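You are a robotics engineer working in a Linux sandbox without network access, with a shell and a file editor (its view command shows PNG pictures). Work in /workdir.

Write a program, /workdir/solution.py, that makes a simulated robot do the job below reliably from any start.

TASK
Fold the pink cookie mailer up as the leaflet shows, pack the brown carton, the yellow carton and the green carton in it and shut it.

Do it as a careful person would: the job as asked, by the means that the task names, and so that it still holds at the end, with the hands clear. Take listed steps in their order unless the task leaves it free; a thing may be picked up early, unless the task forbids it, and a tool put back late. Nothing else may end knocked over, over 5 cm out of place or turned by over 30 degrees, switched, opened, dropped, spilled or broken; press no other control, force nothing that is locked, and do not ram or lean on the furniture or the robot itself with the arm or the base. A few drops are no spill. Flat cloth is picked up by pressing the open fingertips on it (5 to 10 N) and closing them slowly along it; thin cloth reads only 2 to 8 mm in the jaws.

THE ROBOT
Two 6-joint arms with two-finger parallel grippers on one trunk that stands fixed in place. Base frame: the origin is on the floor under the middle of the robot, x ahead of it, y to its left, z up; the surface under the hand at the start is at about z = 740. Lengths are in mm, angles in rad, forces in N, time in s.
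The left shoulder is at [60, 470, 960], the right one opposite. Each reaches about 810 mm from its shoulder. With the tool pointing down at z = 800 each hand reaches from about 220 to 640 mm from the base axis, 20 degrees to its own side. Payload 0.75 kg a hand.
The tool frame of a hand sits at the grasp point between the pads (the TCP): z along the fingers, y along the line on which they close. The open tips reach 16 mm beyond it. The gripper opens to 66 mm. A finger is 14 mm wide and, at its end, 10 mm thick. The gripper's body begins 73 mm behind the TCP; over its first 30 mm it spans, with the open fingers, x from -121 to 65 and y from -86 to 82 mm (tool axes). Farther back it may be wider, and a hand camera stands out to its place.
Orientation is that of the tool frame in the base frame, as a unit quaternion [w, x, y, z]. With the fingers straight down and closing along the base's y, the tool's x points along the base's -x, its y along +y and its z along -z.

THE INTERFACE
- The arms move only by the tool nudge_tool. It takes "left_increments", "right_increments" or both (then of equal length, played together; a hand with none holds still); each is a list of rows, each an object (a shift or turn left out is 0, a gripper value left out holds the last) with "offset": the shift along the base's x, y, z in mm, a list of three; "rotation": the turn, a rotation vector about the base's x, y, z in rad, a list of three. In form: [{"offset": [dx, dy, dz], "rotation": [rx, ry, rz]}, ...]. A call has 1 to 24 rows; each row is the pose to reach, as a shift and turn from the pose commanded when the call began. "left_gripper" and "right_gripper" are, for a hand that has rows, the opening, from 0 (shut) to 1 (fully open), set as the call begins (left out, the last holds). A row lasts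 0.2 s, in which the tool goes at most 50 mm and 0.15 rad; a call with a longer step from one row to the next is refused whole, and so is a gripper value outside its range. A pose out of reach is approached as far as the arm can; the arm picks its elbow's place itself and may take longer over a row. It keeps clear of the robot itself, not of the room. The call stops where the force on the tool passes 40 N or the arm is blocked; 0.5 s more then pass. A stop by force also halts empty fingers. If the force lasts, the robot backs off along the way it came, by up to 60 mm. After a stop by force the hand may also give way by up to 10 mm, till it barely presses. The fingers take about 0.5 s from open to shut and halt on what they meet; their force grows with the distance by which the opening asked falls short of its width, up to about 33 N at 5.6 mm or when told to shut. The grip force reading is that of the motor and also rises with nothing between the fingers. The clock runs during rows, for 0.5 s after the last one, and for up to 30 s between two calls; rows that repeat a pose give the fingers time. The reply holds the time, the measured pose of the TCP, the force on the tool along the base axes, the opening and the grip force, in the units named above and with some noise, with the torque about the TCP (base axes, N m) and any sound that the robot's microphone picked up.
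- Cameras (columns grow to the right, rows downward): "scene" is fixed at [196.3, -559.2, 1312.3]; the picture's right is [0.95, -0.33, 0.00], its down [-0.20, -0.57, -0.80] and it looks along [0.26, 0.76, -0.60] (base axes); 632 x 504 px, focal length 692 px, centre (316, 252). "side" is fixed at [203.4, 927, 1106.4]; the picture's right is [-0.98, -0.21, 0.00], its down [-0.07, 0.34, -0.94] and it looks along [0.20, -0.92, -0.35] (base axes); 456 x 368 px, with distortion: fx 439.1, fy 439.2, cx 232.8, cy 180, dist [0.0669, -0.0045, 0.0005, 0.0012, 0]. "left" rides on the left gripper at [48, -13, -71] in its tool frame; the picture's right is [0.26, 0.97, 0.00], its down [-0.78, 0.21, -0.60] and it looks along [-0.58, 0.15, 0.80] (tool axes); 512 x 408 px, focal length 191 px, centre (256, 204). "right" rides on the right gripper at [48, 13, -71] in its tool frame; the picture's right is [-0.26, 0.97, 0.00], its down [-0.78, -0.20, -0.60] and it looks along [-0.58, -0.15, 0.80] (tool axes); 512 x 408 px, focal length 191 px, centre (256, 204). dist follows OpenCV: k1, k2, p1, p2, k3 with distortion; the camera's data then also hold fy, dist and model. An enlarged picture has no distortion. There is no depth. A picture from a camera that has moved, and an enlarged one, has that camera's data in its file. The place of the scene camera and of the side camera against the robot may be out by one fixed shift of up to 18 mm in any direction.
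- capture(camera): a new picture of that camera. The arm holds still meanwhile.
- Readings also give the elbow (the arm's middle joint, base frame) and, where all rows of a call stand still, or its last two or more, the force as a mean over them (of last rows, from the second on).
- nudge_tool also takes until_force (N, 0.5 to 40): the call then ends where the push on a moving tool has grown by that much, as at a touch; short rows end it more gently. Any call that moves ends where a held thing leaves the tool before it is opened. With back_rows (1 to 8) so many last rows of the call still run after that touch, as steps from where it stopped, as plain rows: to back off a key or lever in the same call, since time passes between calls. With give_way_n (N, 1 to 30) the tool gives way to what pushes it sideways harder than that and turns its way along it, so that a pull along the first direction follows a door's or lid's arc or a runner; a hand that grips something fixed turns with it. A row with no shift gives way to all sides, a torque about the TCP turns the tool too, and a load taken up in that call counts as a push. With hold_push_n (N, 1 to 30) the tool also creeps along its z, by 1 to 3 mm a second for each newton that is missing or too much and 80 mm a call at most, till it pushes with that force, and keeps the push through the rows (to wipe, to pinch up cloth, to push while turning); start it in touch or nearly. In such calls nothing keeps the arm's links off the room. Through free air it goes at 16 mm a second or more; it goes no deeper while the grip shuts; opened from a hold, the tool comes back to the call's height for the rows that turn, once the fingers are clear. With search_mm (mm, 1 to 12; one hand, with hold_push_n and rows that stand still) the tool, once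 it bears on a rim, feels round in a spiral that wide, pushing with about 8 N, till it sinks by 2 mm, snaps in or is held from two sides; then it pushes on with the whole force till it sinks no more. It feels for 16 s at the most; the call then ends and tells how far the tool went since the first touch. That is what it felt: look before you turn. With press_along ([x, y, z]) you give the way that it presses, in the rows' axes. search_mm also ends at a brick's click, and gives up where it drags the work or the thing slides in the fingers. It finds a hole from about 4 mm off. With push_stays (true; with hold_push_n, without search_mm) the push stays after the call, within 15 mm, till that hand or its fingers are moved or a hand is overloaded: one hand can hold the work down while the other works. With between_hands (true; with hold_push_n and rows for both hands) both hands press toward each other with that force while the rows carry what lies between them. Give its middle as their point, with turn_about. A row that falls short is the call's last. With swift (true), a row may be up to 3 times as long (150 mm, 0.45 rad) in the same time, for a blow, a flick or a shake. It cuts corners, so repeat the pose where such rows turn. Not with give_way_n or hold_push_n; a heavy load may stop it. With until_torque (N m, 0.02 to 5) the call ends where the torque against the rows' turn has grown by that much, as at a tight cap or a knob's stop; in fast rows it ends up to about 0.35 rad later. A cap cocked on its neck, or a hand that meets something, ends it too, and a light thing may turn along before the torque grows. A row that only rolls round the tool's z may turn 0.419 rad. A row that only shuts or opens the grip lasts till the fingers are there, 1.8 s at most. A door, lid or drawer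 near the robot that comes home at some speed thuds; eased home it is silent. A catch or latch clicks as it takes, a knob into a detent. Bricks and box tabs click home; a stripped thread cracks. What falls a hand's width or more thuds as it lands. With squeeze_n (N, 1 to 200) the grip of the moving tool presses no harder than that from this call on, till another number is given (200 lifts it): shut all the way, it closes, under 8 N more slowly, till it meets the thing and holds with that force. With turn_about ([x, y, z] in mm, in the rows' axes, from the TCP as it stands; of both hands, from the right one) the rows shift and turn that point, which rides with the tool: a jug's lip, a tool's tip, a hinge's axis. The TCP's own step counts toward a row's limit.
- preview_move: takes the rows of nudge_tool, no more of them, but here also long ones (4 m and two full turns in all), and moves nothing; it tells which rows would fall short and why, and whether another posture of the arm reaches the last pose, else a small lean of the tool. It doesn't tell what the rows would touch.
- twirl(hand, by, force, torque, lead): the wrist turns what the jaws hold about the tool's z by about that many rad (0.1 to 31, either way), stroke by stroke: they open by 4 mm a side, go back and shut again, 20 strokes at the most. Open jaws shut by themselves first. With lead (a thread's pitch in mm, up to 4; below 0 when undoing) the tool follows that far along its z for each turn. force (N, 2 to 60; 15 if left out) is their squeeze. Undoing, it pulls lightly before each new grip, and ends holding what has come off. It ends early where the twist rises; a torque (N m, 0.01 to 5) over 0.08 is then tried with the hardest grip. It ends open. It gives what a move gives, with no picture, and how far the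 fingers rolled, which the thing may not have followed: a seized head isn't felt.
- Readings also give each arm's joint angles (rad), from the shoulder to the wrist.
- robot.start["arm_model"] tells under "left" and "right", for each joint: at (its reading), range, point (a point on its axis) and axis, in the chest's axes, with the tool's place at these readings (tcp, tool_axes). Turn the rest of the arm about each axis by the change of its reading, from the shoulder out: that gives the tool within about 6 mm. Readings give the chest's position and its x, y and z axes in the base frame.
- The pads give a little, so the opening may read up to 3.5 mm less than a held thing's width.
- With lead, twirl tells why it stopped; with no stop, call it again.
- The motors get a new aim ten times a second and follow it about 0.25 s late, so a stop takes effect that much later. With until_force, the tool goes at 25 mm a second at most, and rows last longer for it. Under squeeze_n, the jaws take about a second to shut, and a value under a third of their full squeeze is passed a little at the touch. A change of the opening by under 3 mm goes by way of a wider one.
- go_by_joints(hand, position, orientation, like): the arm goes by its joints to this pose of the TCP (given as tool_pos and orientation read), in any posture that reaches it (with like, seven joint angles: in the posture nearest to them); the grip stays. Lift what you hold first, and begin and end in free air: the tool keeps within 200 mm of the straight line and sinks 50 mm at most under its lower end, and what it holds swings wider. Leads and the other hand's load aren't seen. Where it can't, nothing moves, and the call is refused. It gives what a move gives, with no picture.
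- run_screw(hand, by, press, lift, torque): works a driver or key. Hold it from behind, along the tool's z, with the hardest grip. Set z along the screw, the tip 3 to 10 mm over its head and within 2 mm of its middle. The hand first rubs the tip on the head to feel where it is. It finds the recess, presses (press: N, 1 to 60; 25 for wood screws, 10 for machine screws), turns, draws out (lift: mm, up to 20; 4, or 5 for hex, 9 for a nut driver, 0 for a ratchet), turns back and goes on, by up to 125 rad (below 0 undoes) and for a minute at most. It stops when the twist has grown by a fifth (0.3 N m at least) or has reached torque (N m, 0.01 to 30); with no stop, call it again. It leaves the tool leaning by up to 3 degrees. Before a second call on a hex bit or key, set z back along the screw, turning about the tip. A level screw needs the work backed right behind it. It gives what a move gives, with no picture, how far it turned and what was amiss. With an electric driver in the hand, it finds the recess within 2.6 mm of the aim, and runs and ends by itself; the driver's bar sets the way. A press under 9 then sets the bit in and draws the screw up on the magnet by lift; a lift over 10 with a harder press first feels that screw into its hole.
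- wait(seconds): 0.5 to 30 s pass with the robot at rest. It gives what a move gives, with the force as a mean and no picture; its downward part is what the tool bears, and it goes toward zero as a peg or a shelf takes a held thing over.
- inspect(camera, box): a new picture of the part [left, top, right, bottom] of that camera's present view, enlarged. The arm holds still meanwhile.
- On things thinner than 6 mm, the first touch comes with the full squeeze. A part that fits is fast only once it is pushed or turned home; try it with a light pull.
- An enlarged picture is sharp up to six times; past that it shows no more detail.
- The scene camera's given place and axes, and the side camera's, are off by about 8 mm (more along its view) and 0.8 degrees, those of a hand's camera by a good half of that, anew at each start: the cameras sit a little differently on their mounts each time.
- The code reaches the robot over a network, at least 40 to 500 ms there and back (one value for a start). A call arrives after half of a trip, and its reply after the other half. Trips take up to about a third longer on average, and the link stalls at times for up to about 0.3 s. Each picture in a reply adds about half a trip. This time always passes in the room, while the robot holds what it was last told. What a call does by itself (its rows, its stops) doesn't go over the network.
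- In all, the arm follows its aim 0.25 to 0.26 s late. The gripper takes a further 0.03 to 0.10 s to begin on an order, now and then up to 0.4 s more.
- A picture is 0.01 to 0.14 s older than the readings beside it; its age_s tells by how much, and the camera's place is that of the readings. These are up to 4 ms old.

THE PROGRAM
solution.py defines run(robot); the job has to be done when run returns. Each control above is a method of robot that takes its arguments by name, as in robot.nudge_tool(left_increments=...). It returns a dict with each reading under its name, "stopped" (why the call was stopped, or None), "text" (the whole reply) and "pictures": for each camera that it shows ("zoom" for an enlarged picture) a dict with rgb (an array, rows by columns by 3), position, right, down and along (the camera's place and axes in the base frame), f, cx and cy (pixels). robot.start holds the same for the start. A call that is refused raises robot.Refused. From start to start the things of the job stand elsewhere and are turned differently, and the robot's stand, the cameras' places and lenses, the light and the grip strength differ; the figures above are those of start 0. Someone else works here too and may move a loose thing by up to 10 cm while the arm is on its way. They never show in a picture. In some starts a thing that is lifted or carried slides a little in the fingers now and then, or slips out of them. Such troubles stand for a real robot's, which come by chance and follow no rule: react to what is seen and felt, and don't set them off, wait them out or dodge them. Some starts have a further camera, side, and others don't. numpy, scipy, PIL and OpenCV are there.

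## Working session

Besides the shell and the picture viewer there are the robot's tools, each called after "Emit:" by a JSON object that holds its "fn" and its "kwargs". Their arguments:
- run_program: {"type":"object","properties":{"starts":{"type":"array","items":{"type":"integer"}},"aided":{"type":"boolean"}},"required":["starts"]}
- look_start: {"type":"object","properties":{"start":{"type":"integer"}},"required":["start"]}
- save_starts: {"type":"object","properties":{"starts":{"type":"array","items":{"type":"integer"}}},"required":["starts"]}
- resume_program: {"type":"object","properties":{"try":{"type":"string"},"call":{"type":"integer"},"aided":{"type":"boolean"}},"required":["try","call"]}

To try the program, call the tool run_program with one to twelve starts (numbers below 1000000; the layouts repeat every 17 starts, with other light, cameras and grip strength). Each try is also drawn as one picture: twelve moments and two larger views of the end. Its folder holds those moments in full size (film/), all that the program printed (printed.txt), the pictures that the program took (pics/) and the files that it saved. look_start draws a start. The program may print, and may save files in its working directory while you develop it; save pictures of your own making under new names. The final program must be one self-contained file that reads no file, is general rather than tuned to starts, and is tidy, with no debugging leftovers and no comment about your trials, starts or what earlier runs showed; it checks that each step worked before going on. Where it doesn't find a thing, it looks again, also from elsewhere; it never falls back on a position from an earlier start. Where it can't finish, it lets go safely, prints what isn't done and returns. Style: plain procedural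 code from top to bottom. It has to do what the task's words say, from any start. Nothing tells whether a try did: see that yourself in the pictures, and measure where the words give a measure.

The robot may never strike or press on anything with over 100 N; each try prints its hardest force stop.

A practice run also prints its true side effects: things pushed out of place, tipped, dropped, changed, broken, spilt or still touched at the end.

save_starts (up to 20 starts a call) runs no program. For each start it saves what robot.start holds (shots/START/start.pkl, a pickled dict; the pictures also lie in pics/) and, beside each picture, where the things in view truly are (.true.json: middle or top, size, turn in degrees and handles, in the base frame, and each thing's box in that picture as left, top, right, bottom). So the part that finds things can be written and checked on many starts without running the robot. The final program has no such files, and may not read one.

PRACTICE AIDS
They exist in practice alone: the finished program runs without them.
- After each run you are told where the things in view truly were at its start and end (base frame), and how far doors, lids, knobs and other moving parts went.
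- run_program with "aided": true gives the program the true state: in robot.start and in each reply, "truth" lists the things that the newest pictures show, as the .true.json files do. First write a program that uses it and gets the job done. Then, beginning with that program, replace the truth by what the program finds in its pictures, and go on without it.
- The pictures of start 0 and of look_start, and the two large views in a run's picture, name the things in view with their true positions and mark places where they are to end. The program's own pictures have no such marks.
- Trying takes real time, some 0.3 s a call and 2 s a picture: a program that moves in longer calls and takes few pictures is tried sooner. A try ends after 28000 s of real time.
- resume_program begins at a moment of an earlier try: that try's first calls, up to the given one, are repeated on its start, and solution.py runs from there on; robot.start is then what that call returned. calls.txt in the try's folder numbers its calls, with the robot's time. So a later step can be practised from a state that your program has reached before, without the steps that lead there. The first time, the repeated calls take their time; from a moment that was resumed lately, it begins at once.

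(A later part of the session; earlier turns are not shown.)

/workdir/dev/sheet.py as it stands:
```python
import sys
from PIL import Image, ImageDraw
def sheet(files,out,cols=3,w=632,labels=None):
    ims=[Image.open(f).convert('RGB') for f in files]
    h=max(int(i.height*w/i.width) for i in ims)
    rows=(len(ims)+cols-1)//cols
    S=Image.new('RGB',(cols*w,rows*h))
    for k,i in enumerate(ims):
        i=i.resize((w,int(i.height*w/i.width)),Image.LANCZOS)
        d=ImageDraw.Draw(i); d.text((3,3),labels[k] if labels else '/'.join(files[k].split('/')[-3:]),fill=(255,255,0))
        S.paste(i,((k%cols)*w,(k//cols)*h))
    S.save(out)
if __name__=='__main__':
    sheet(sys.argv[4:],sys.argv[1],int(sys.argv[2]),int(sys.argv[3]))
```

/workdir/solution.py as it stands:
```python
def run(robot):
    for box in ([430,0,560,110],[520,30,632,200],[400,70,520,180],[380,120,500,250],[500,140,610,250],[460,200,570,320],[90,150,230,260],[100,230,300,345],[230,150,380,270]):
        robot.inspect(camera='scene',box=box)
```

View /workdir/v/a.png

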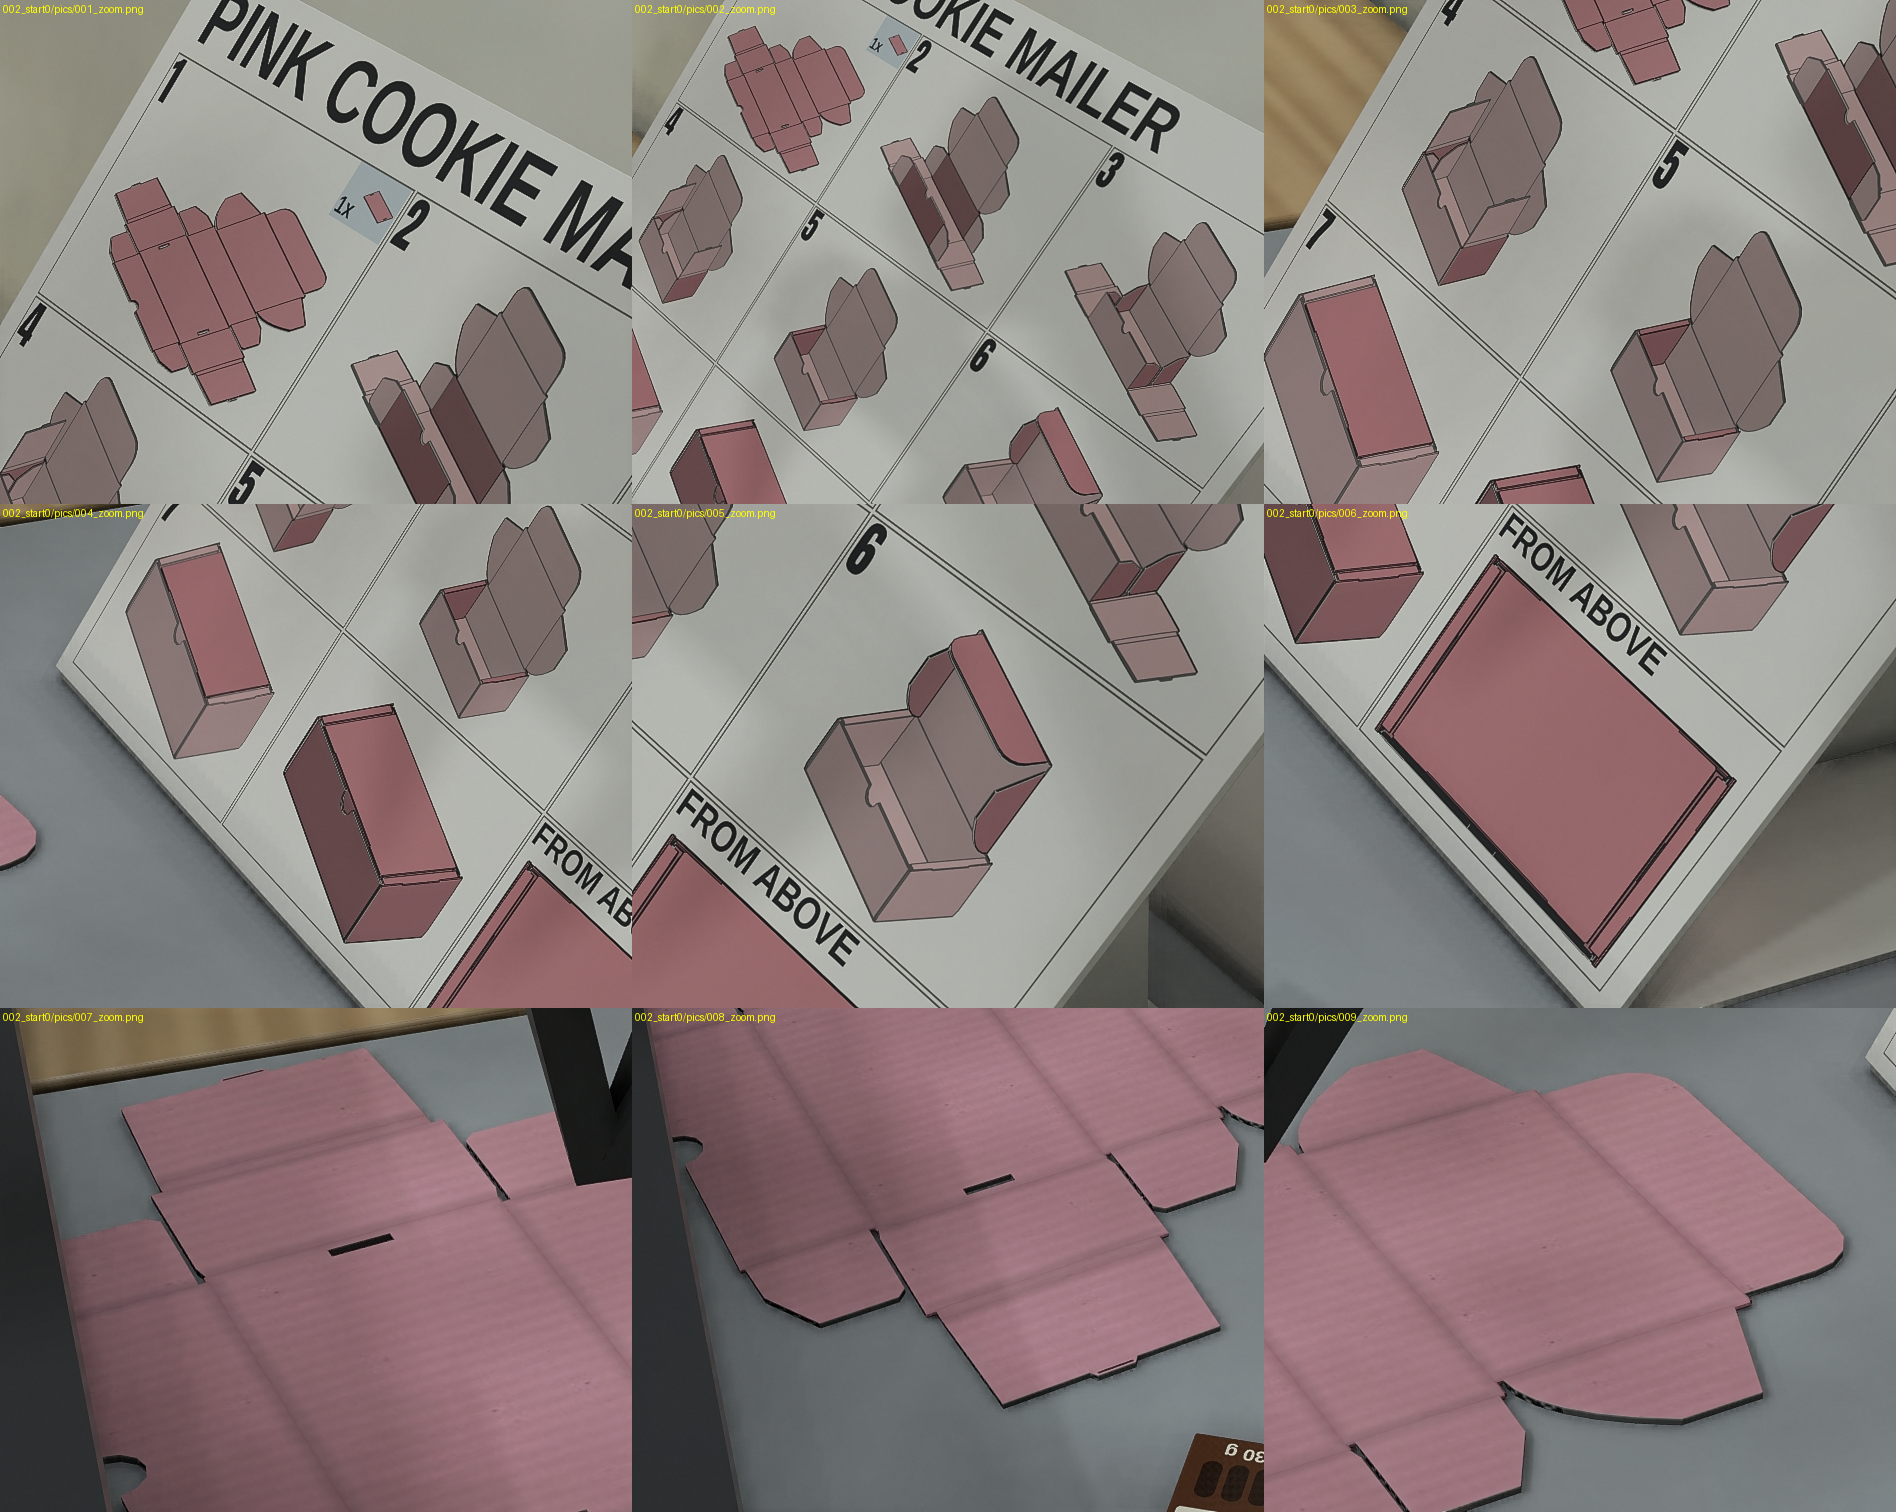

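```bash
cd /workdir; python3 -c "
import numpy, scipy, cv2, PIL; print(numpy.__version__, scipy.__version__, cv2.__version__, PIL.__version__)
try:
    import matplotlib; print('mpl')
except Exception as e: print(e)
"
cat > dev/geo.py <<'E'
import json,glob,numpy as np,collections
acc=collections.defaultdict(list)
for s in range(17):
    T={}
    for f in glob.glob(f'shots/{s}/pics/*.true.json'):
        for t in json.load(open(f))['things']: T[t['name']]=t
    m=T['pink cookie mailer']; a=np.radians(m['yaw']+90)
    c=np.array(m['centre'][:2])
    if 'pink cookie mailer tuck flap' in T:
        d=np.array(T['pink cookie mailer tuck flap']['centre'][:2])-c; a=np.arctan2(d[1],d[0])
    R=np.array([[np.cos(a),np.sin(a)],[-np.sin(a),np.cos(a)]])
    for n,t in T.items():
        if 'pivot' in t:
            acc[n].append(np.r_[R@(np.array(t['pivot'][:2])-c),R@(np.array(t['centre'][:2])-c),R@(np.array(t.get('handles',[t['centre']])[0][:2])-c)])
for n,v in sorted(acc.items()): print(n[19:].ljust(18),len(v),np.round(np.mean(v,0),1),np.round(np.std(v,0).max(),1))
E
python3 dev/geo.py; cat shots/0/pics/000_left.true.json | head -c 600
```

```text
2.3.5 1.16.1 4.12.0 12.3.0
No module named 'matplotlib'
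back wall          15 [51.4 -0.1 80.6 -0.1 80.6 -0.1] 0.6
front wall         12 [-51.4   0.1 -80.1   0.2 -80.1   0.2] 0.9
left back ear      12 [ 81.3  89.7  79.2 112.1  75.3 129.3] 0.7
left front ear     7 [-81.2  89.9 -79.  112.4 -75.3 129.3] 0.9
left inner wall    6 [-2.000e-01  1.584e+02 -1.000e-01  1.866e+02 -2.000e-01  2.074e+02] 0.9
left lid wing      9 [157.5  81.9 159.6 103.2 169.6 123.1] 0.9
left outer wall    15 [-1.000e-01  9.320e+01 -1.000e-01  1.224e+02 -1.000e-01  1.224e+02] 0.5
left wall top      8 [-1.000e-01  1.514e+02 -3.000e-01  1.550e+02 -3.000e-01  1.550e+02] 0.6
lid                13 [109.4  -0.3 159.4  -0.4 159.4  -0.4] 0.9
right back ear     14 [  80.9  -90.3   78.8 -112.5   74.8 -129.6] 0.6
right front ear    9 [ -81.6  -89.6  -79.5 -111.9  -75.7 -129.4] 0.7
right inner wall   12 [  -0.3 -158.1   -0.5 -186.5   -0.3 -207.3] 1.3
right lid wing     11 [ 157.7  -82.4  159.4 -103.5  169.7 -123.3] 0.8
right outer wall   12 [  -0.4  -93.3   -0.4 -122.7   -0.4 -122.7] 0.6
right wall top     13 [  -0.5 -151.3   -0.4 -155.    -0.4 -155. ] 0.9
tuck flap          4 [ 2.088e+02 -2.000e-01  2.341e+02  0.000e+00  2.521e+02 -1.000e-01] 0.5
{"time_s": 0.0, "things": [{"name": "pink cookie mailer", "centre": [286.0, 252.0, 741.0], "size": [186.0, 103.0, 3.0], "yaw": -81.0, "tilt": 0, "foot_top_z": [740.0, 743.0], "box": [151, 0, 311, 59]}, {"name": "brown carton", "centre": [331.0, -70.0, 754.0], "size": [40.0, 72.0, 28.0], "yaw": 148.0, "tilt": 0, "foot_top_z": [740.0, 768.0]}, {"name": "pink cookie mailer inside", "top": [290.0, 253.0, 743.0], "size": [142.0, 76.0], "yaw": -81.0}, {"name": "yellow carton", "centre": [350.0, -159.0, 754.0], "size": [40.0, 72.0, 28.0], "yaw": 72.0, "tilt": 0, "foot_top_z": [740.0, 768.0]}, {"name"
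```

View /workdir/runs/002_start0/film.png

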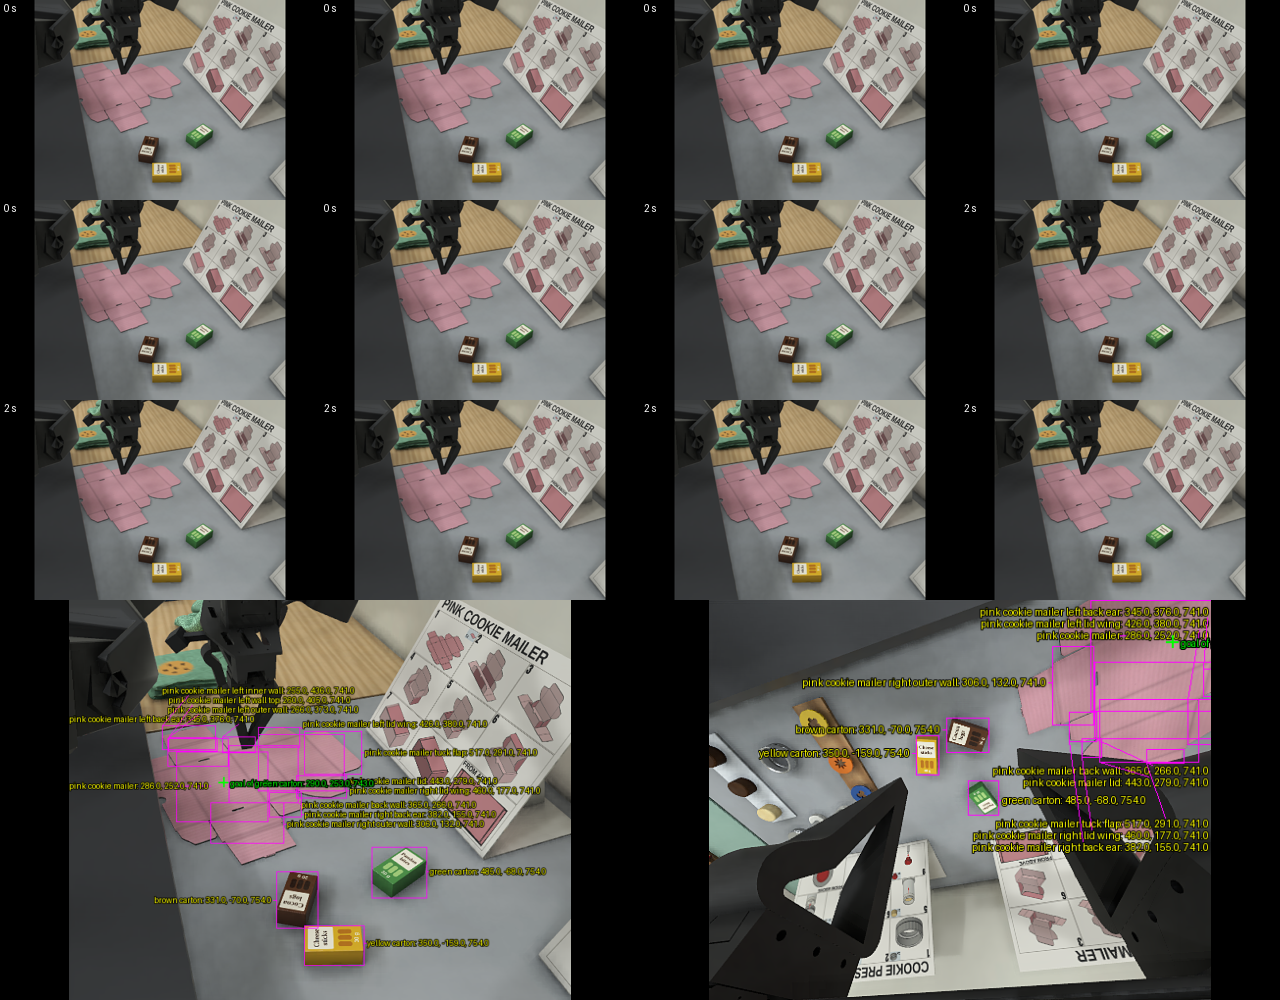

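```bash
cd /workdir; cat > dev/util.py <<'E'
import json,glob,numpy as np,cv2,pickle
from PIL import Image
def loadpic(p):
    p=p[:-4] if p.endswith('.png') else p
    c=json.load(open(p+'.json')); c={k:(np.array(v) if isinstance(v,list) else v) for k,v in c.items()}
    c['rgb']=np.array(Image.open(p+'.png').convert('RGB')); return c
def proj(c,P):
    d=np.asarray(P,float)-c['position']; z=d@c['along']
    x=d@c['right']/z; y=d@c['down']/z
    if 'dist' in c:
        k1,k2,p1,p2,k3=c['dist']; r=x*x+y*y; g=1+k1*r+k2*r*r+k3*r**3
        x,y=x*g+2*p1*x*y+p2*(r+2*x*x),y*g+p1*(r+2*y*y)+2*p2*x*y
    return np.stack([c['cx']+c['f']*x,c['cy']+c.get('fy',c['f'])*y],-1)
def truth(s):
    T={}
    for f in glob.glob(f'/workdir/shots/{s}/pics/*.true.json'):
        for t in json.load(open(f))['things']: T[t['name']]=t
    return T
def rect(c,P):
    q=proj(c,P).astype(np.float32)
    return cv2.remap(c['rgb'],q[...,0]-.5,q[...,1]-.5,cv2.INTER_CUBIC)
E
cat > dev/top.py <<'E'
from util import *
ims=[]
for s in range(17):
    c=loadpic(f'/workdir/shots/{s}/pics/000_scene')
    xs=np.arange(800,50,-2.);ys=np.arange(560,-380,-2.)
    X,Y=np.meshgrid(xs,ys,indexing='ij')
    im=rect(c,np.stack([X,Y,0*X+741],-1)).copy()
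    for x in range(100,800,100): cv2.line(im,(0,(800-x)//2),(12,(800-x)//2),(255,255,0),1); cv2.putText(im,str(x),(14,(800-x)//2+3),0,.3,(255,255,0))
    for y in range(-300,600,100): cv2.line(im,((560-y)//2,360),((560-y)//2,375),(255,255,0),1); cv2.putText(im,str(y),((560-y)//2-8,357),0,.3,(255,255,0))
    cv2.putText(im,str(s),(440,20),0,.6,(255,0,0),2)
    ims.append(im)
ims=ims[:16]
Image.fromarray(np.vstack([np.hstack(ims[i:i+4]) for i in range(0,16,4)])).save('/workdir/v/a.png')
E
cd dev; python3 top.py
```

```text
(no output)
```

View /workdir/v/a.png

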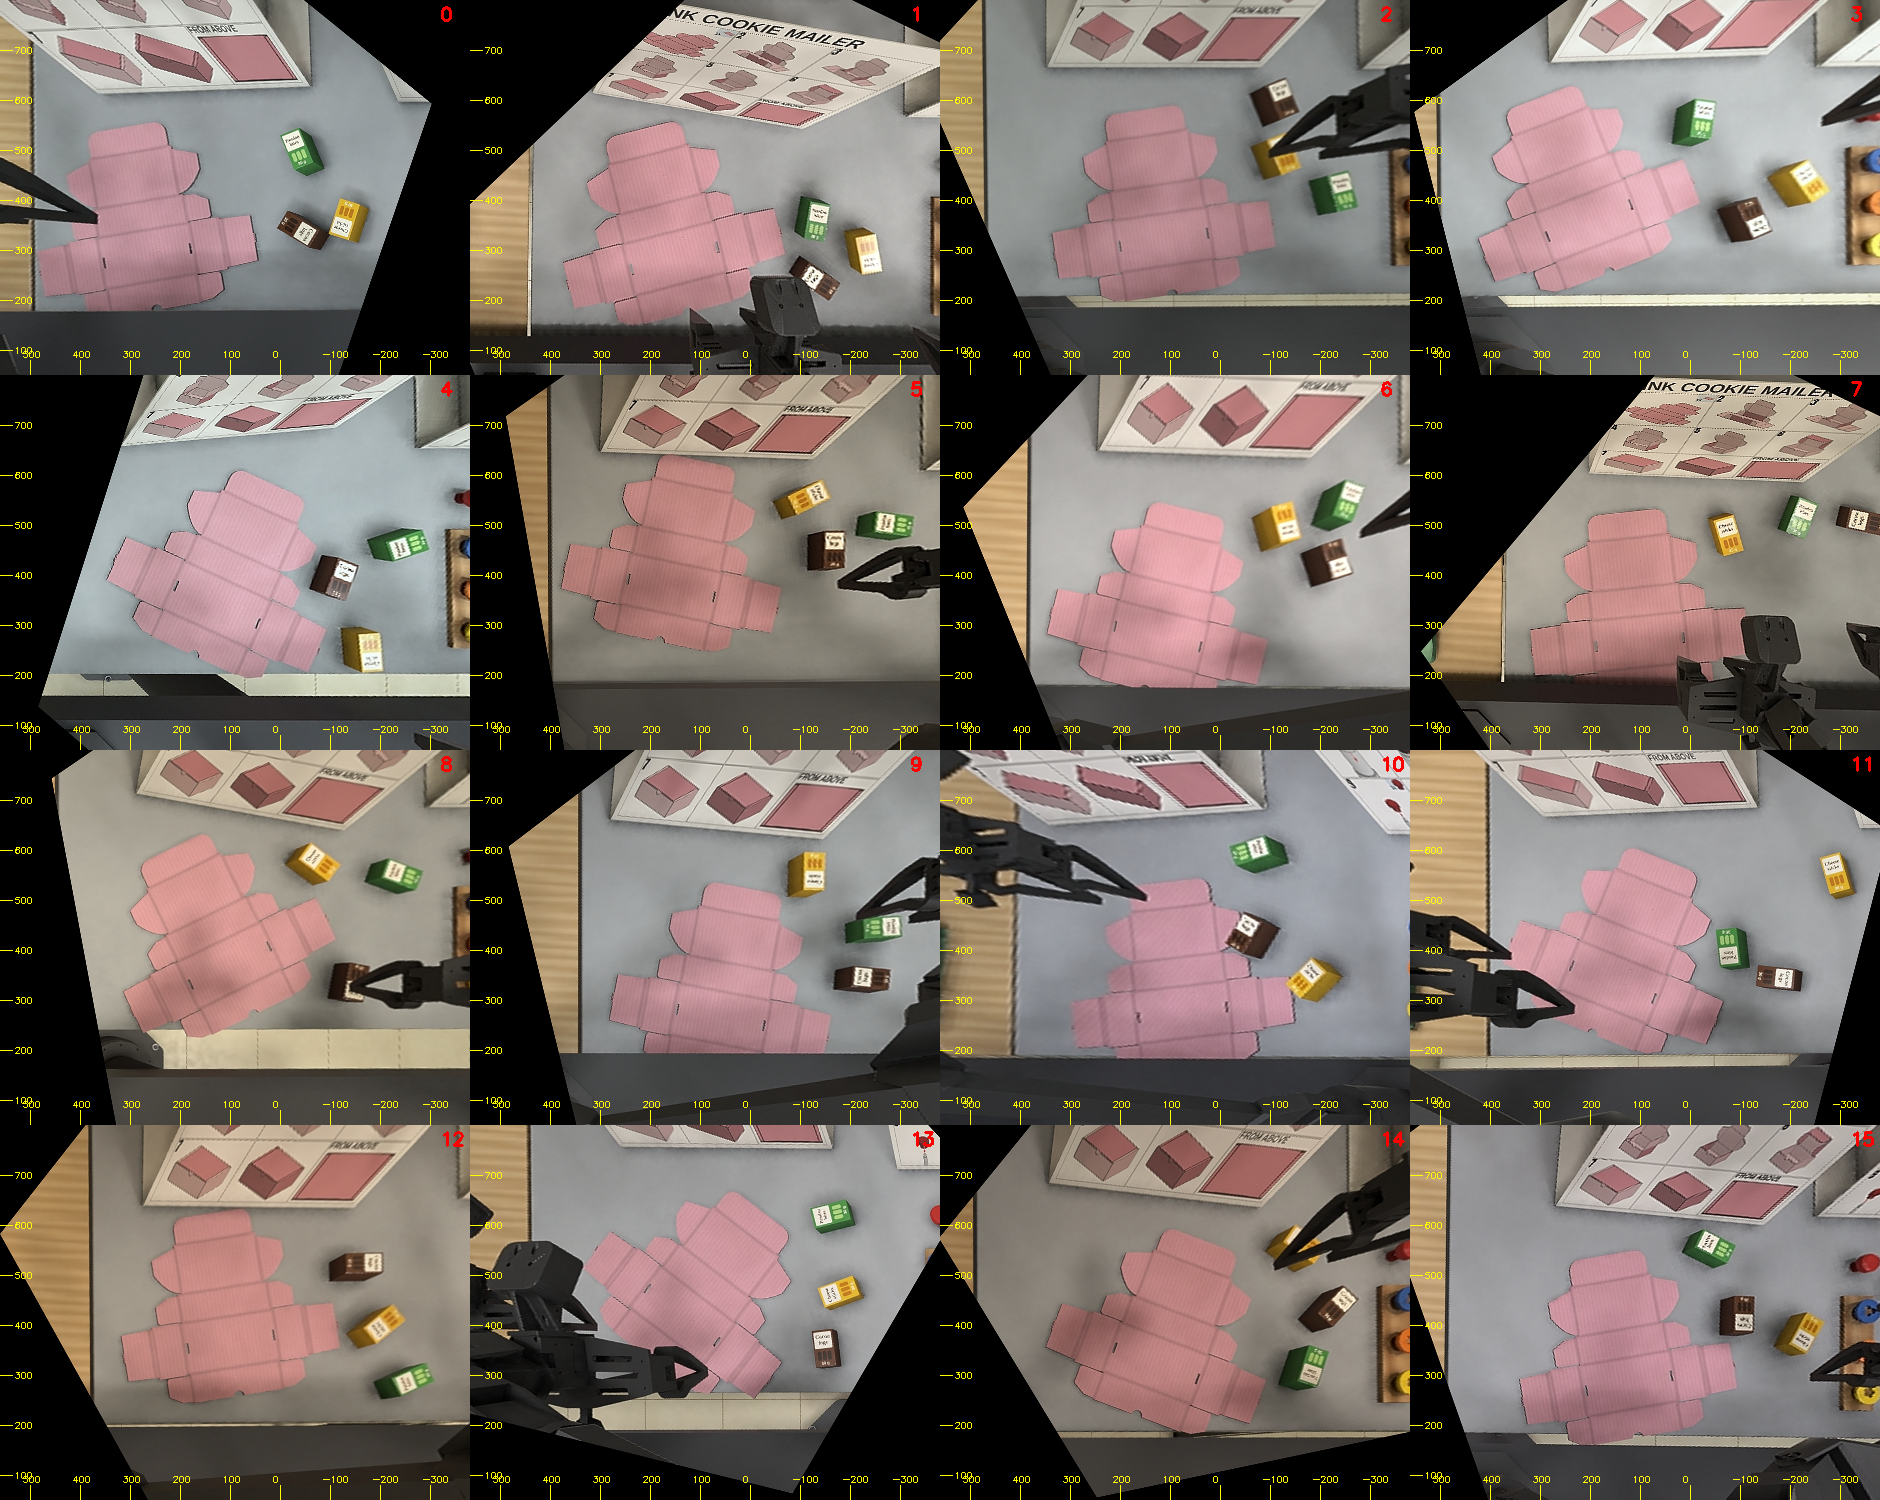

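```bash
cd /workdir; cat > dev/lib0.py <<'E'
import numpy as np, math, json, pickle, os, time
from scipy.spatial.transform import Rotation as Rot
np.set_printoptions(precision=1, suppress=True, linewidth=200)
DOWN=np.diag([-1.,1.,-1.])
def rv(v): return Rot.from_rotvec(v).as_matrix()
def rz(d): return rv([0,0,math.radians(d)])
def ry(d): return rv([0,math.radians(d),0])
def rx(d): return rv([math.radians(d),0,0])
def q2R(q): return Rot.from_quat([q[1],q[2],q[3],q[0]]).as_matrix()
def lg(R): return Rot.from_matrix(R).as_rotvec()
class G: pass
g=G()
def init(robot):
    g.robot=robot; g.r=robot.start; g.cmd={h:meas(h) for h in ('left','right')}; g.T={}; upd(robot.start)
def upd(r):
    if 'left_tool_pos' in r: g.r=r
    t=r.get('truth')
    if t:
        for x in (t['things'] if isinstance(t,dict) else t): g.T[x['name'].replace('pink cookie mailer ','')]=x
    return r
def meas(h): return np.array(g.r[h+'_tool_pos'],float),q2R(g.r[h+'_orientation'])
def force(h): return np.array(g.r[h+'_contact_force'])
def show(h,tag=''):
    p,R=meas(h); cp,cR=g.cmd[h]
    print(tag,h,'t',g.r['t'],'p',p,'err',p-cp,'rot',np.degrees(lg(R@cR.T)),'F',force(h),'w',g.r[h+'_grip_width'],g.r['stopped'])
def angles(tag=''):
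    print(tag,'ANG',{k:v['now'] for k,v in g.T.items() if 'now' in v},{k:(v['centre'],v['yaw'],v['tilt']) for k,v in g.T.items() if k=='pink cookie mailer'})
def rows(ps,grip=None,**kw):
    n=max(len(v) for v in ps.values())
    for i in range(0,n,24):
        a={}
        for h,v in ps.items():
            v=(v+[v[-1]]*(n-len(v)))[i:i+24]; p0,R0=g.cmd[h]
            a[h+'_increments']=[{'offset':(p-p0).tolist(),'rotation':lg(R@R0.T).tolist()} for p,R in v]
            if grip and h in grip: a[h+'_gripper']=grip[h]
            g.cmd[h]=v[-1]
        r=upd(g.robot.nudge_tool(**a,**kw))
        if r['stopped']:
            print('STOP',r['stopped'])
            for h in ps: g.cmd[h]=meas(h)
            return r
    return r
def line(a,b,step=40,turn=.13):
    w=lg(b[1]@a[1].T); n=max(1,math.ceil(np.linalg.norm(b[0]-a[0])/step),math.ceil(np.linalg.norm(w)/turn))
    return [(a[0]+(b[0]-a[0])*k/n,rv(w*k/n)@a[1]) for k in range(1,n+1)]
def path(h,wps,step=40):
    out=[];a=g.cmd[h]
    for w in wps:
        b=(np.array(w[0],float),a[1] if w[1] is None else w[1]); out+=line(a,b,step); a=b
    return out
def go(h,p,R=None,step=40,grip=None,**kw):
    return rows({h:path(h,[(p,R)],step)},None if grip is None else {h:grip},**kw)
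def proj(c,P):
    d=np.asarray(P,float)-c['position']; z=d@c['along']
    return np.stack([c['cx']+c['f']*(d@c['right'])/z,c['cy']+c['f']*(d@c['down'])/z],-1)
def zoom(cam,P,mm=100):
    c=g.robot.start['pictures'][cam]; q=proj(c,P); s=mm*c['f']/((np.array(P)-c['position'])@c['along'])
    H,W=c['rgb'].shape[:2]
    b=[max(0,q[0]-s),max(0,q[1]-s*.8),min(W,q[0]+s),min(H,q[1]+s*.8)]
    return upd(g.robot.inspect(camera=cam,box=[int(x) for x in b]))
E
cat > dev/mk.sh <<'E'
#!/bin/bash
# usage: mk.sh file...  -> concatenates into solution.py
cd /workdir/dev; cat "$@" > /workdir/solution.py; python3 -m py_compile /workdir/solution.py
E
chmod +x dev/mk.sh
cat > dev/e.py <<'E'
def run(robot):
    init(robot)
    print(os.getcwd(), [a for a in dir(robot) if not a.startswith('_')])
    print(str(robot.start['truth'])[:300])
    t=time.time()
    r=go('left',[330,200,860],DOWN,grip=0); print(time.time()-t); print(r['text']); print(r.keys(), r['pictures'].keys()); show('left')
    zoom('side',[330,200,870],60); zoom('scene',[330,200,870],60)
    go('left',[330,200,860],rz(-70)@DOWN,grip=0.5); show('left')
    zoom('side',[330,200,870],60); zoom('scene',[330,200,870],60); zoom('side',[330,200,950],160)
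    go('left',[330,200,860],rz(-70)@DOWN,grip=0.); show('left')
    zoom('side',[330,200,850],30)
    upd(robot.capture(camera='left'))
    go('left',[350,130,790],DOWN); show('left')
    for z in (770,765,760,757,754,751,748,745,740,735):
        go('left',[350,130,z]); show('left')
    zoom('side',[350,130,750],40)
    for z in (745,750,755,760,765,770,790):
        go('left',[350,130,z]); show('left')
    for d in (2,4,6,8,6,4,2,0,-2,-4):
        go('left',[350+d,130+d,790]); show('left')
    r=go('left',[350,130,730],until_force=5); show('left'); print(r['text'])
    go('left',g.cmd['left'][0]+[0,0,30]); show('left')
E
dev/mk.sh lib0.py e.py
```

```text
(no output)
```

Emit:
{"fn": "run_program", "kwargs": {"starts": [12], "aided": true}}

```text
start 12: the program ran to its end; ended at 46 s after 41 calls; force stops 1, the hardest at 40 N; side effects: none; picture: runs/003_start12/film.png
truly, at the start (base frame, mm): pink cookie mailer middle [359.0, 110.0, 741.0], turned -81.0 degrees; brown carton middle [499.0, -126.0, 754.0], turned -180.0 degrees; pink cookie mailer inside top [363.0, 111.0, 743.0], turned -81.0 degrees; yellow carton middle [381.0, -163.0, 754.0], turned 39.0 degrees; green carton middle [273.0, -218.0, 754.0], turned 24.0 degrees; orange star disc middle [368.0, -436.0, 760.0], turned -90.0 degrees; blue clover disc middle [448.0, -436.0, 760.0], turned -90.0 degrees; pink cookie mailer right inner wall middle [386.0, -74.0, 741.0], turned to -0.0 degrees (shut 90.0, open 0.0); wooden disc rest middle [368.0, -436.0, 749.0], turned -90.0 degrees; yellow flower disc middle [288.0, -436.0, 760.0], turned -90.0 degrees; pink cookie mailer right wall top middle [382.0, -43.0, 741.0], turned to -0.0 degrees (shut 90.0, open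 0.0); pink cookie mailer front wall middle [279.0, 99.0, 741.0], turned to 0.0 degrees (shut 90.0, open 0.0); red press knob middle [543.0, -436.0, 754.0], turned -90.0 degrees; pink cookie mailer left front ear middle [264.0, 210.0, 741.0], turned to -0.0 degrees (shut 90.0, open 0.0); pink cookie mailer right outer wall middle [377.0, -11.0, 741.0], turned to -0.0 degrees (shut 90.0, open 0.0); pink cookie mailer right front ear middle [297.0, -12.0, 741.0], turned to -0.0 degrees (shut 90.0, open 0.0)
truly, at the end (base frame, mm): pink cookie mailer middle [361.0, 108.0, 742.0], turned -82.0 degrees; brown carton middle [499.0, -126.0, 754.0], turned -180.0 degrees; pink cookie mailer inside top [365.0, 109.0, 743.0], turned -82.0 degrees; yellow carton middle [381.0, -163.0, 754.0], turned 39.0 degrees; green carton middle [273.0, -218.0, 754.0], turned 24.0 degrees; pink cookie mailer front wall middle [282.0, 96.0, 742.0], turned to 0.2 degrees (shut 90.0, open 0.0); pink cookie mailer back wall middle [441.0, 120.0, 742.0], turned to -0.0 degrees (shut 90.0, open 0.0); pink cookie mailer left outer wall middle [343.0, 229.0, 742.0], turned to 0.0 degrees (shut 90.0, open 0.0); pink cookie mailer left front ear middle [267.0, 208.0, 742.0], turned to 0.0 degrees (shut 90.0, open 0.0); pink cookie mailer left back ear middle [423.0, 231.0, 742.0], turned to 0.0 degrees (shut 90.0, open 0.0); pink cookie mailer left wall top middle [339.0, 261.0, 742.0], turned to -0.0 degrees (shut 90.0, open 0.0); pink cookie mailer right outer wall middle [379.0, -13.0, 742.0], turned to 0.0 degrees (shut 90.0, open 0.0); pink cookie mailer right front ear middle [300.0, -15.0, 742.0], turned to 0.0 degrees (shut 90.0, open 0.0); pink cookie mailer right back ear middle [456.0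, 9.0, 742.0], turned to 0.1 degrees (shut 90.0, open 0.0); pink cookie mailer left inner wall middle [334.0, 292.0, 742.0], turned to -0.0 degrees (shut 90.0, open 0.0); pink cookie mailer lid middle [519.0, 132.0, 742.0], turned to 0.0 degrees (shut 90.0, open 0.0)
truly, parts that move: pink cookie mailer right inner wall turns from 90 (shut) to 0 (open) degrees: -0 at the start, -0 to -0 on the way, -0 at the end; pink cookie mailer right wall top turns from 90 (shut) to 0 (open) degrees: -0 at the start, -0 to -0 on the way, -0 at the end; pink cookie mailer front wall turns from 90 (shut) to 0 (open) degrees: 0 at the start, 0 to 0.2 on the way, 0.2 at the end; pink cookie mailer left front ear turns from 90 (shut) to 0 (open) degrees: -0 at the start, -0 to -0 on the way, 0 at the end; pink cookie mailer right outer wall turns from 90 (shut) to 0 (open) degrees: -0 at the start, -0 to 0.1 on the way, 0 at the end; pink cookie mailer right front ear turns from 90 (shut) to 0 (open) degrees: -0 at the start, -0 to -0 on the way, 0 at the end; pink cookie mailer left outer wall turns from 90 (shut) to 0 (open) degrees: -0 at the start, -0 to 0.1 on the way, 0 at the end; pink cookie mailer left wall top turns from 90 (shut) to 0 (open) degrees: -0 at the start, -0 to -0 on the way, -0 at the end
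3 -0.3 -2.7] w 0.0 None
 left t 33.2 p [351.1 137.2 777.5] err [ -2.9   3.2 -12.5] rot [1.4 1.1 0.1] F [ 0.1  0.1 -2.5] w 0.0 None
 left t 34.2 p [353.  138.8 777.9] err [ -3.    2.8 -12.1] rot [1.3 1.  0.1] F [ 0.4 -1.6 -2.5] w 0.0 None
 left t 35.2 p [355.2 140.2 778.3] err [ -2.8   2.2 -11.7] rot [ 1.3  1.  -0. ] F [ 1.9 -1.9 -1.3] w 0.0 None
 left t 36.3 p [355.3 140.2 778.5] err [ -0.7   4.2 -11.5] rot [1.3 1.  0.1] F [ 0.6 -0.2 -2.6] w 0.0 None
 left t 37.3 p [353.7 138.7 778.8] err [ -0.3   4.7 -11.2] rot [1.3 1.  0.1] F [ 1.1 -1.3 -2.9] w 0.0 None
 left t 38.4 p [351.6 136.6 779. ] err [ -0.4   4.6 -11. ] rot [1.3 1.  0.1] F [ 0.6 -1.1 -2.8] w 0.0 None
 left t 39.4 p [349.5 134.6 779.2] err [ -0.5   4.6 -10.8] rot [1.3 1.  0.2] F [ 1.1 -1.2 -2.1] w 0.0 None
 left t 40.4 p [347.5 132.7 779.6] err [ -0.5   4.7 -10.4] rot [1.3 1.  0.2] F [ 1.4 -1.1 -2.1] w 0.0 None
 left t 41.5 p [346.1 131.2 779.8] err [  0.1   5.2 -10.2] rot [1.1 0.9 0.2] F [ 0.2 -0.3 -2.3] w 0.0 None
STOP stopped in row 2 (left hand): the force on the tool changed by as much as was asked; the commanded pose now lies on the row's line, as far along as the tool got
 left t 44.3 p [351.3 125.6 757.7] err [0. 0. 0.] rot [0. 0. 0.] F [0.6 0.5 2.4] w 0.0 stopped in row 2 (left hand): the force on the tool changed by as much as was asked; the commanded pose now lies on the row's line, as far along as the tool got
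t: 44.3
left_tool_pos: [351.3, 125.6, 757.7]
left_orientation: [0.01, -0.001, 1.0, -0.018]
left_contact_force: [0.6, 0.5, 2.4]
left_wrist_torque: [-0.07, -0.17, -0.01]
left_grip_width: 0.0
left_grasp_force: 0.2
left_joint angles: [0.866, 0.639, 0.0, 1.696, 0.016, 0.766, 0.853]
left_elbow: [205.2, 298.2, 1163.8]
right_tool_pos: [382.8, -246.8, 991.6]
right_orientation: [-0.004, 0.0, 1.0, -0.005]
right_contact_force: [-1.2, -0.2, 0.4]
right_wrist_torque: [0.0, 0.0, -0.01]
right_grip_width: 66.0
right_grasp_force: 0.0
right_joint angles: [0.606, 0.14, 0.0, 1.625, -0.003, 1.391, 0.606]
right_elbow: [142.3, -415.5, 1249.6]
left joints allow a turn about the tool's z of: [3.84, -2.094]
chest position: [-0.1, 0.2, 959.8]
chest axes: [[1.0, 0.0, 0.0], [0.0, 1.0, 0.0], [0.0, 0.0, 1.0]]
stops so far: 1, the hardest at 40 N
stopped in row 2 (left hand): the force on the tool changed by as much as was asked; the commanded pose now lies on the row's line, as far along as the tool got
 left t 45.4 p [347.2 129.6 775.6] err [ -4.1   4.  -12.1] rot [ 1.1  1.1 -0.1] F [-0.4 -0.5 -2.3] w 0.0 None
```

```bash
cd /workdir; head -60 runs/003_start12/printed.txt | cut -c1-330; ls runs/003_start12/pics | grep png | tr '\n' ' '; python3 dev/sheet.py v/a.png 4 456 $(ls runs/003_start12/pics/*zoom*.png) $(ls runs/003_start12/pics/*left*.png | tail -1)
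```

```text
/workdir/runs/003_start12 ['Refused', 'start']
[{'name': 'pink cookie mailer', 'centre': [359.0, 110.0, 741.0], 'size': [186.0, 103.0, 3.0], 'yaw': -81.0, 'tilt': 0, 'foot_top_z': [740.0, 743.0]}, {'name': 'brown carton', 'centre': [499.0, -126.0, 754.0], 'size': [40.0, 72.0, 28.0], 'yaw': -180.0, 'tilt': 0, 'foot_top_z': [740.0, 768.0]}, {'name
2.018543004989624
t: 2.0
left_tool_pos: [327.9, 200.4, 868.9]
left_orientation: [0.003, 0.0, 1.0, -0.005]
left_contact_force: [-0.3, -1.4, 1.3]
left_wrist_torque: [0.1, 0.07, 0.0]
left_grip_width: 0.4
left_grasp_force: 26.2
left_joint angles: [0.785, 0.243, 0.0, 1.925, 0.005, 0.965, 0.784]
left_elbow: [153.0, 378.6, 1235.4]
right_tool_pos: [382.8, -246.7, 991.5]
right_orientation: [-0.004, 0.0, 1.0, -0.004]
right_contact_force: [0.4, -1.0, 0.0]
right_wrist_torque: [0.06, 0.04, -0.01]
right_grip_width: 66.0
right_grasp_force: 0.1
right_joint angles: [0.606, 0.138, 0.0, 1.625, -0.002, 1.389, 0.606]
right_elbow: [142.3, -415.5, 1249.6]
left joints allow a turn about the tool's z of: [3.84, -2.269]
chest position: [-0.1, 0.2, 959.8]
chest axes: [[1.0, 0.0, 0.0], [0.0, 1.0, 0.0], [0.0, 0.0, 1.0]]
dict_keys(['stopped', 'text', 't', 'left_tool_pos', 'left_orientation', 'left_contact_force', 'left_wrist_torque', 'left_grip_width', 'left_grasp_force', 'left_joint angles', 'left_elbow', 'right_tool_pos', 'right_orientation', 'right_contact_force', 'right_wrist_torque', 'right_grip_width', 'right_grasp_force', 'right_joint ang
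 left t 2.0 p [327.9 200.4 868.9] err [-2.1  0.4  8.9] rot [-0.6 -0.3  0. ] F [-0.3 -1.4  1.3] w 0.4 None
 left t 5.9 p [326.3 202.9 863.9] err [-3.7  2.9  3.9] rot [-0.3  0.9  0.1] F [-2.9  3.2  0. ] w 33.0 None
 left t 8.6 p [326.6 202.8 864.2] err [-3.4  2.8  4.2] rot [-0.3  1.  -0. ] F [-2.7  1.9 -0.4] w 0.1 None
 left t 12.7 p [347.6 135.5 792.4] err [-2.4  5.5  2.4] rot [-0.3  0.  -0.1] F [-2.5  4.   0.5] w 0.1 None
 left t 13.7 p [348.7 133.5 775.1] err [-1.3  3.5  5.1] rot [-0.5  0.  -0. ] F [-0.3  0.7  1.7] w 0.1 None
 left t 14.8 p [349.  133.2 770.3] err [-1.   3.2  5.3] rot [-0.5 -0.1 -0. ] F [-0.8  0.2  1.2] w 0.1 None
 left t 15.8 p [348.9 133.3 765.1] err [-1.1  3.3  5.1] rot [-0.5  0.  -0. ] F [-1.   0.   2.7] w 0.1 None
 left t 16.9 p [348.8 133.3 762.5] err [-1.2  3.3  5.5] rot [-0.5  0.  -0. ] F [-0.4  0.3  1.6] w 0.1 None
 left t 17.9 p [348.7 133.3 758.7] err [-1.3  3.3  4.7] rot [-0.5  0.  -0. ] F [-0.1  0.5  1.9] w 0.1 None
 left t 18.9 p [349.2 132.9 758.1] err [-0.8  2.9  7.1] rot [-0.6 -0.1  0.1] F [-0.3  1.4  6. ] w 0.1 None
 left t 19.9 p [349.4 132.6 757.8] err [-0.6  2.6  9.8] rot [-0.7 -0.1  0.1] F [-3.   4.7 12.8] w 0.1 None
 left t 20.9 p [349.7 132.2 757.7] err [-0.3  2.2 12.7] rot [-0.9 -0.2  0.1] F [-4.3  5.2 15.1] w 0.1 None
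 left t 22.0 p [350.7 130.9 757.7] err [ 0.7  0.9 17.7] rot [-1.1 -0.6  0.2] F [-5.5  8.4 24.9] w 0.1 None
STOP stopped in row 1 (left hand): the force on the tool passed its limit at 40 N (the readings are from after the stop); the commanded pose is now the measured one
 left t 23.2 p [350.4 129.  758.8] err [0. 0. 0.] rot [0. 0. 0.] F [-2.   2.1 -0.6] w 0.1 stopped in row 1 (left hand): the force on the tool passed its limit at 40 N (the readings are from after the stop); the commanded pose is now the measured one
 left t 24.8 p [351.9 127.6 757.6] err [ 1.9 -2.4 12.6] rot [-0.3 -0.5  0. ] F [-3.4  3.7 13.8] w 0.5 None
 left t 25.8 p [352.1 127.3 757.5] err [ 2.1 -2.7  7.5] rot [-0.5 -0.6  0. ] F [-4.5  3.6 12.4] w 0.5 None
 left t 27.0 p [352.1 127.7 757.5] err [ 2.1 -2.3  2.5] rot [-0.3 -0.5  0.1] F [ 0.2 -0.5  7.2] w 0.0 None
 left t 28.0 p [351.5 129.2 757.8] err [ 1.5 -0.8 -2.2] rot [-0.1 -0.1  0.1] F [ 0.4 -1.5  2.7] w 0.0 None
 left t 29.1 p [350.  131.1 758.3] err [ 0.   1.1 -6.7] rot [ 0.5  0.3 -0. ] F [ 1.2 -2.1 -2. ] w 0.0 None
 left t 30.1 p [348.2 133.2 758.4] err [ -1.8   3.2 -11.6] rot [ 1.1  0.9 -0. ] F [ 1.9 -2.9 -4.1] w 0.0 None
 left t 31.1 p [347.3 134.4 776.3] err [ -2.7   4.4 -13.7] rot [ 1.3  1.  -0. ] F [ 0.7  0.2 -2.3] w 0.0 None
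 left t 32.1 p [348.8 135.9 777. ] err [ -3.2   3.9 -13. ] rot [1.4 1.1 0.1] F [ 0.3 -0.3 -2.7] w 0.0 None
 left t 33.2 p [351.1 137.2 777.5] err [ -2.9   3.2 -12.5] rot [1.4 1.1 0.1] F [ 0.1  0.1 -2.5] w 0.0 None
 left t 34.2 p [353.  138.8 777.9] err [ -3.    2.8 -12.1] rot [1.3 1.  0.1] F [ 0.4 -1.6 -2.5] w 0.0 None
 left t 35.2 p [355.2 140.2 778.3] err [ -2.8   2.2 -11.7] rot [ 1.3  1.  -0. ] F [ 1.9 -1.9 -1.3] w 0.0 None
 left t 36.3 p [355.3 140.2 778.5] err [ -0.7   4.2 -11.5] rot [1.3 1.  0.1] F [ 0.6 -0.2 -2.6] w 0.0 None
 left t 37.3 p [353.7 138.7 778.8] err [ -0.3   4.7 -11.2] rot [1.3 1.  0.1] F [ 1.1 -1.3 -2.9] w 0.0 None
 left t 38.4 p [351.6 136.6 779. ] err [ -0.4   4.6 -11. ] rot [1.3 1.  0.1] F [ 0.6 -1.1 -2.8] w 0.0 None
 left t 39.4 p [349.5 134.6 779.2] err [ -0.5   4.6 -10.8] rot [1.3 1.  0.2] F [ 1.1 -1.2 -2.1] w 0.0 None
 left t 40.4 p [347.5 132.7 779.6] err [ -0.5   4.7 -10.4] rot [1.3 1.  0.2] F [ 1.4 -1.1 -2.1] w 0.0 None
 left t 41.5 p [346.1 131.2 779.8] err [  0.1   5.2 -10.2] rot [1.1 0.9 0.2] F [ 0.2 -0.3 -2.3] w 0.0 None
STOP stopped in row 2 (left hand): the force on the tool changed by as much as was asked; the commanded pose now lies on the row's line, as far along as the tool got
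 left t 44.3 p [351.3 125.6 757.7] err [0. 0. 0.] rot [0. 0. 0.] F [0.6 0.5 2.4] w 0.0 stopped in row 2 (left hand): the force on the tool changed by as much as was asked; the commanded pose now lies on the row's line, as far along as the tool got
t: 44.3
left_tool_pos: [351.3, 125.6, 757.7]
000_left.png 000_right.png 000_scene.png 000_side.png 002_zoom.png 003_zoom.png 006_zoom.png 007_zoom.png 008_zoom.png 010_zoom.png 011_left.png 026_zoom.png 
```

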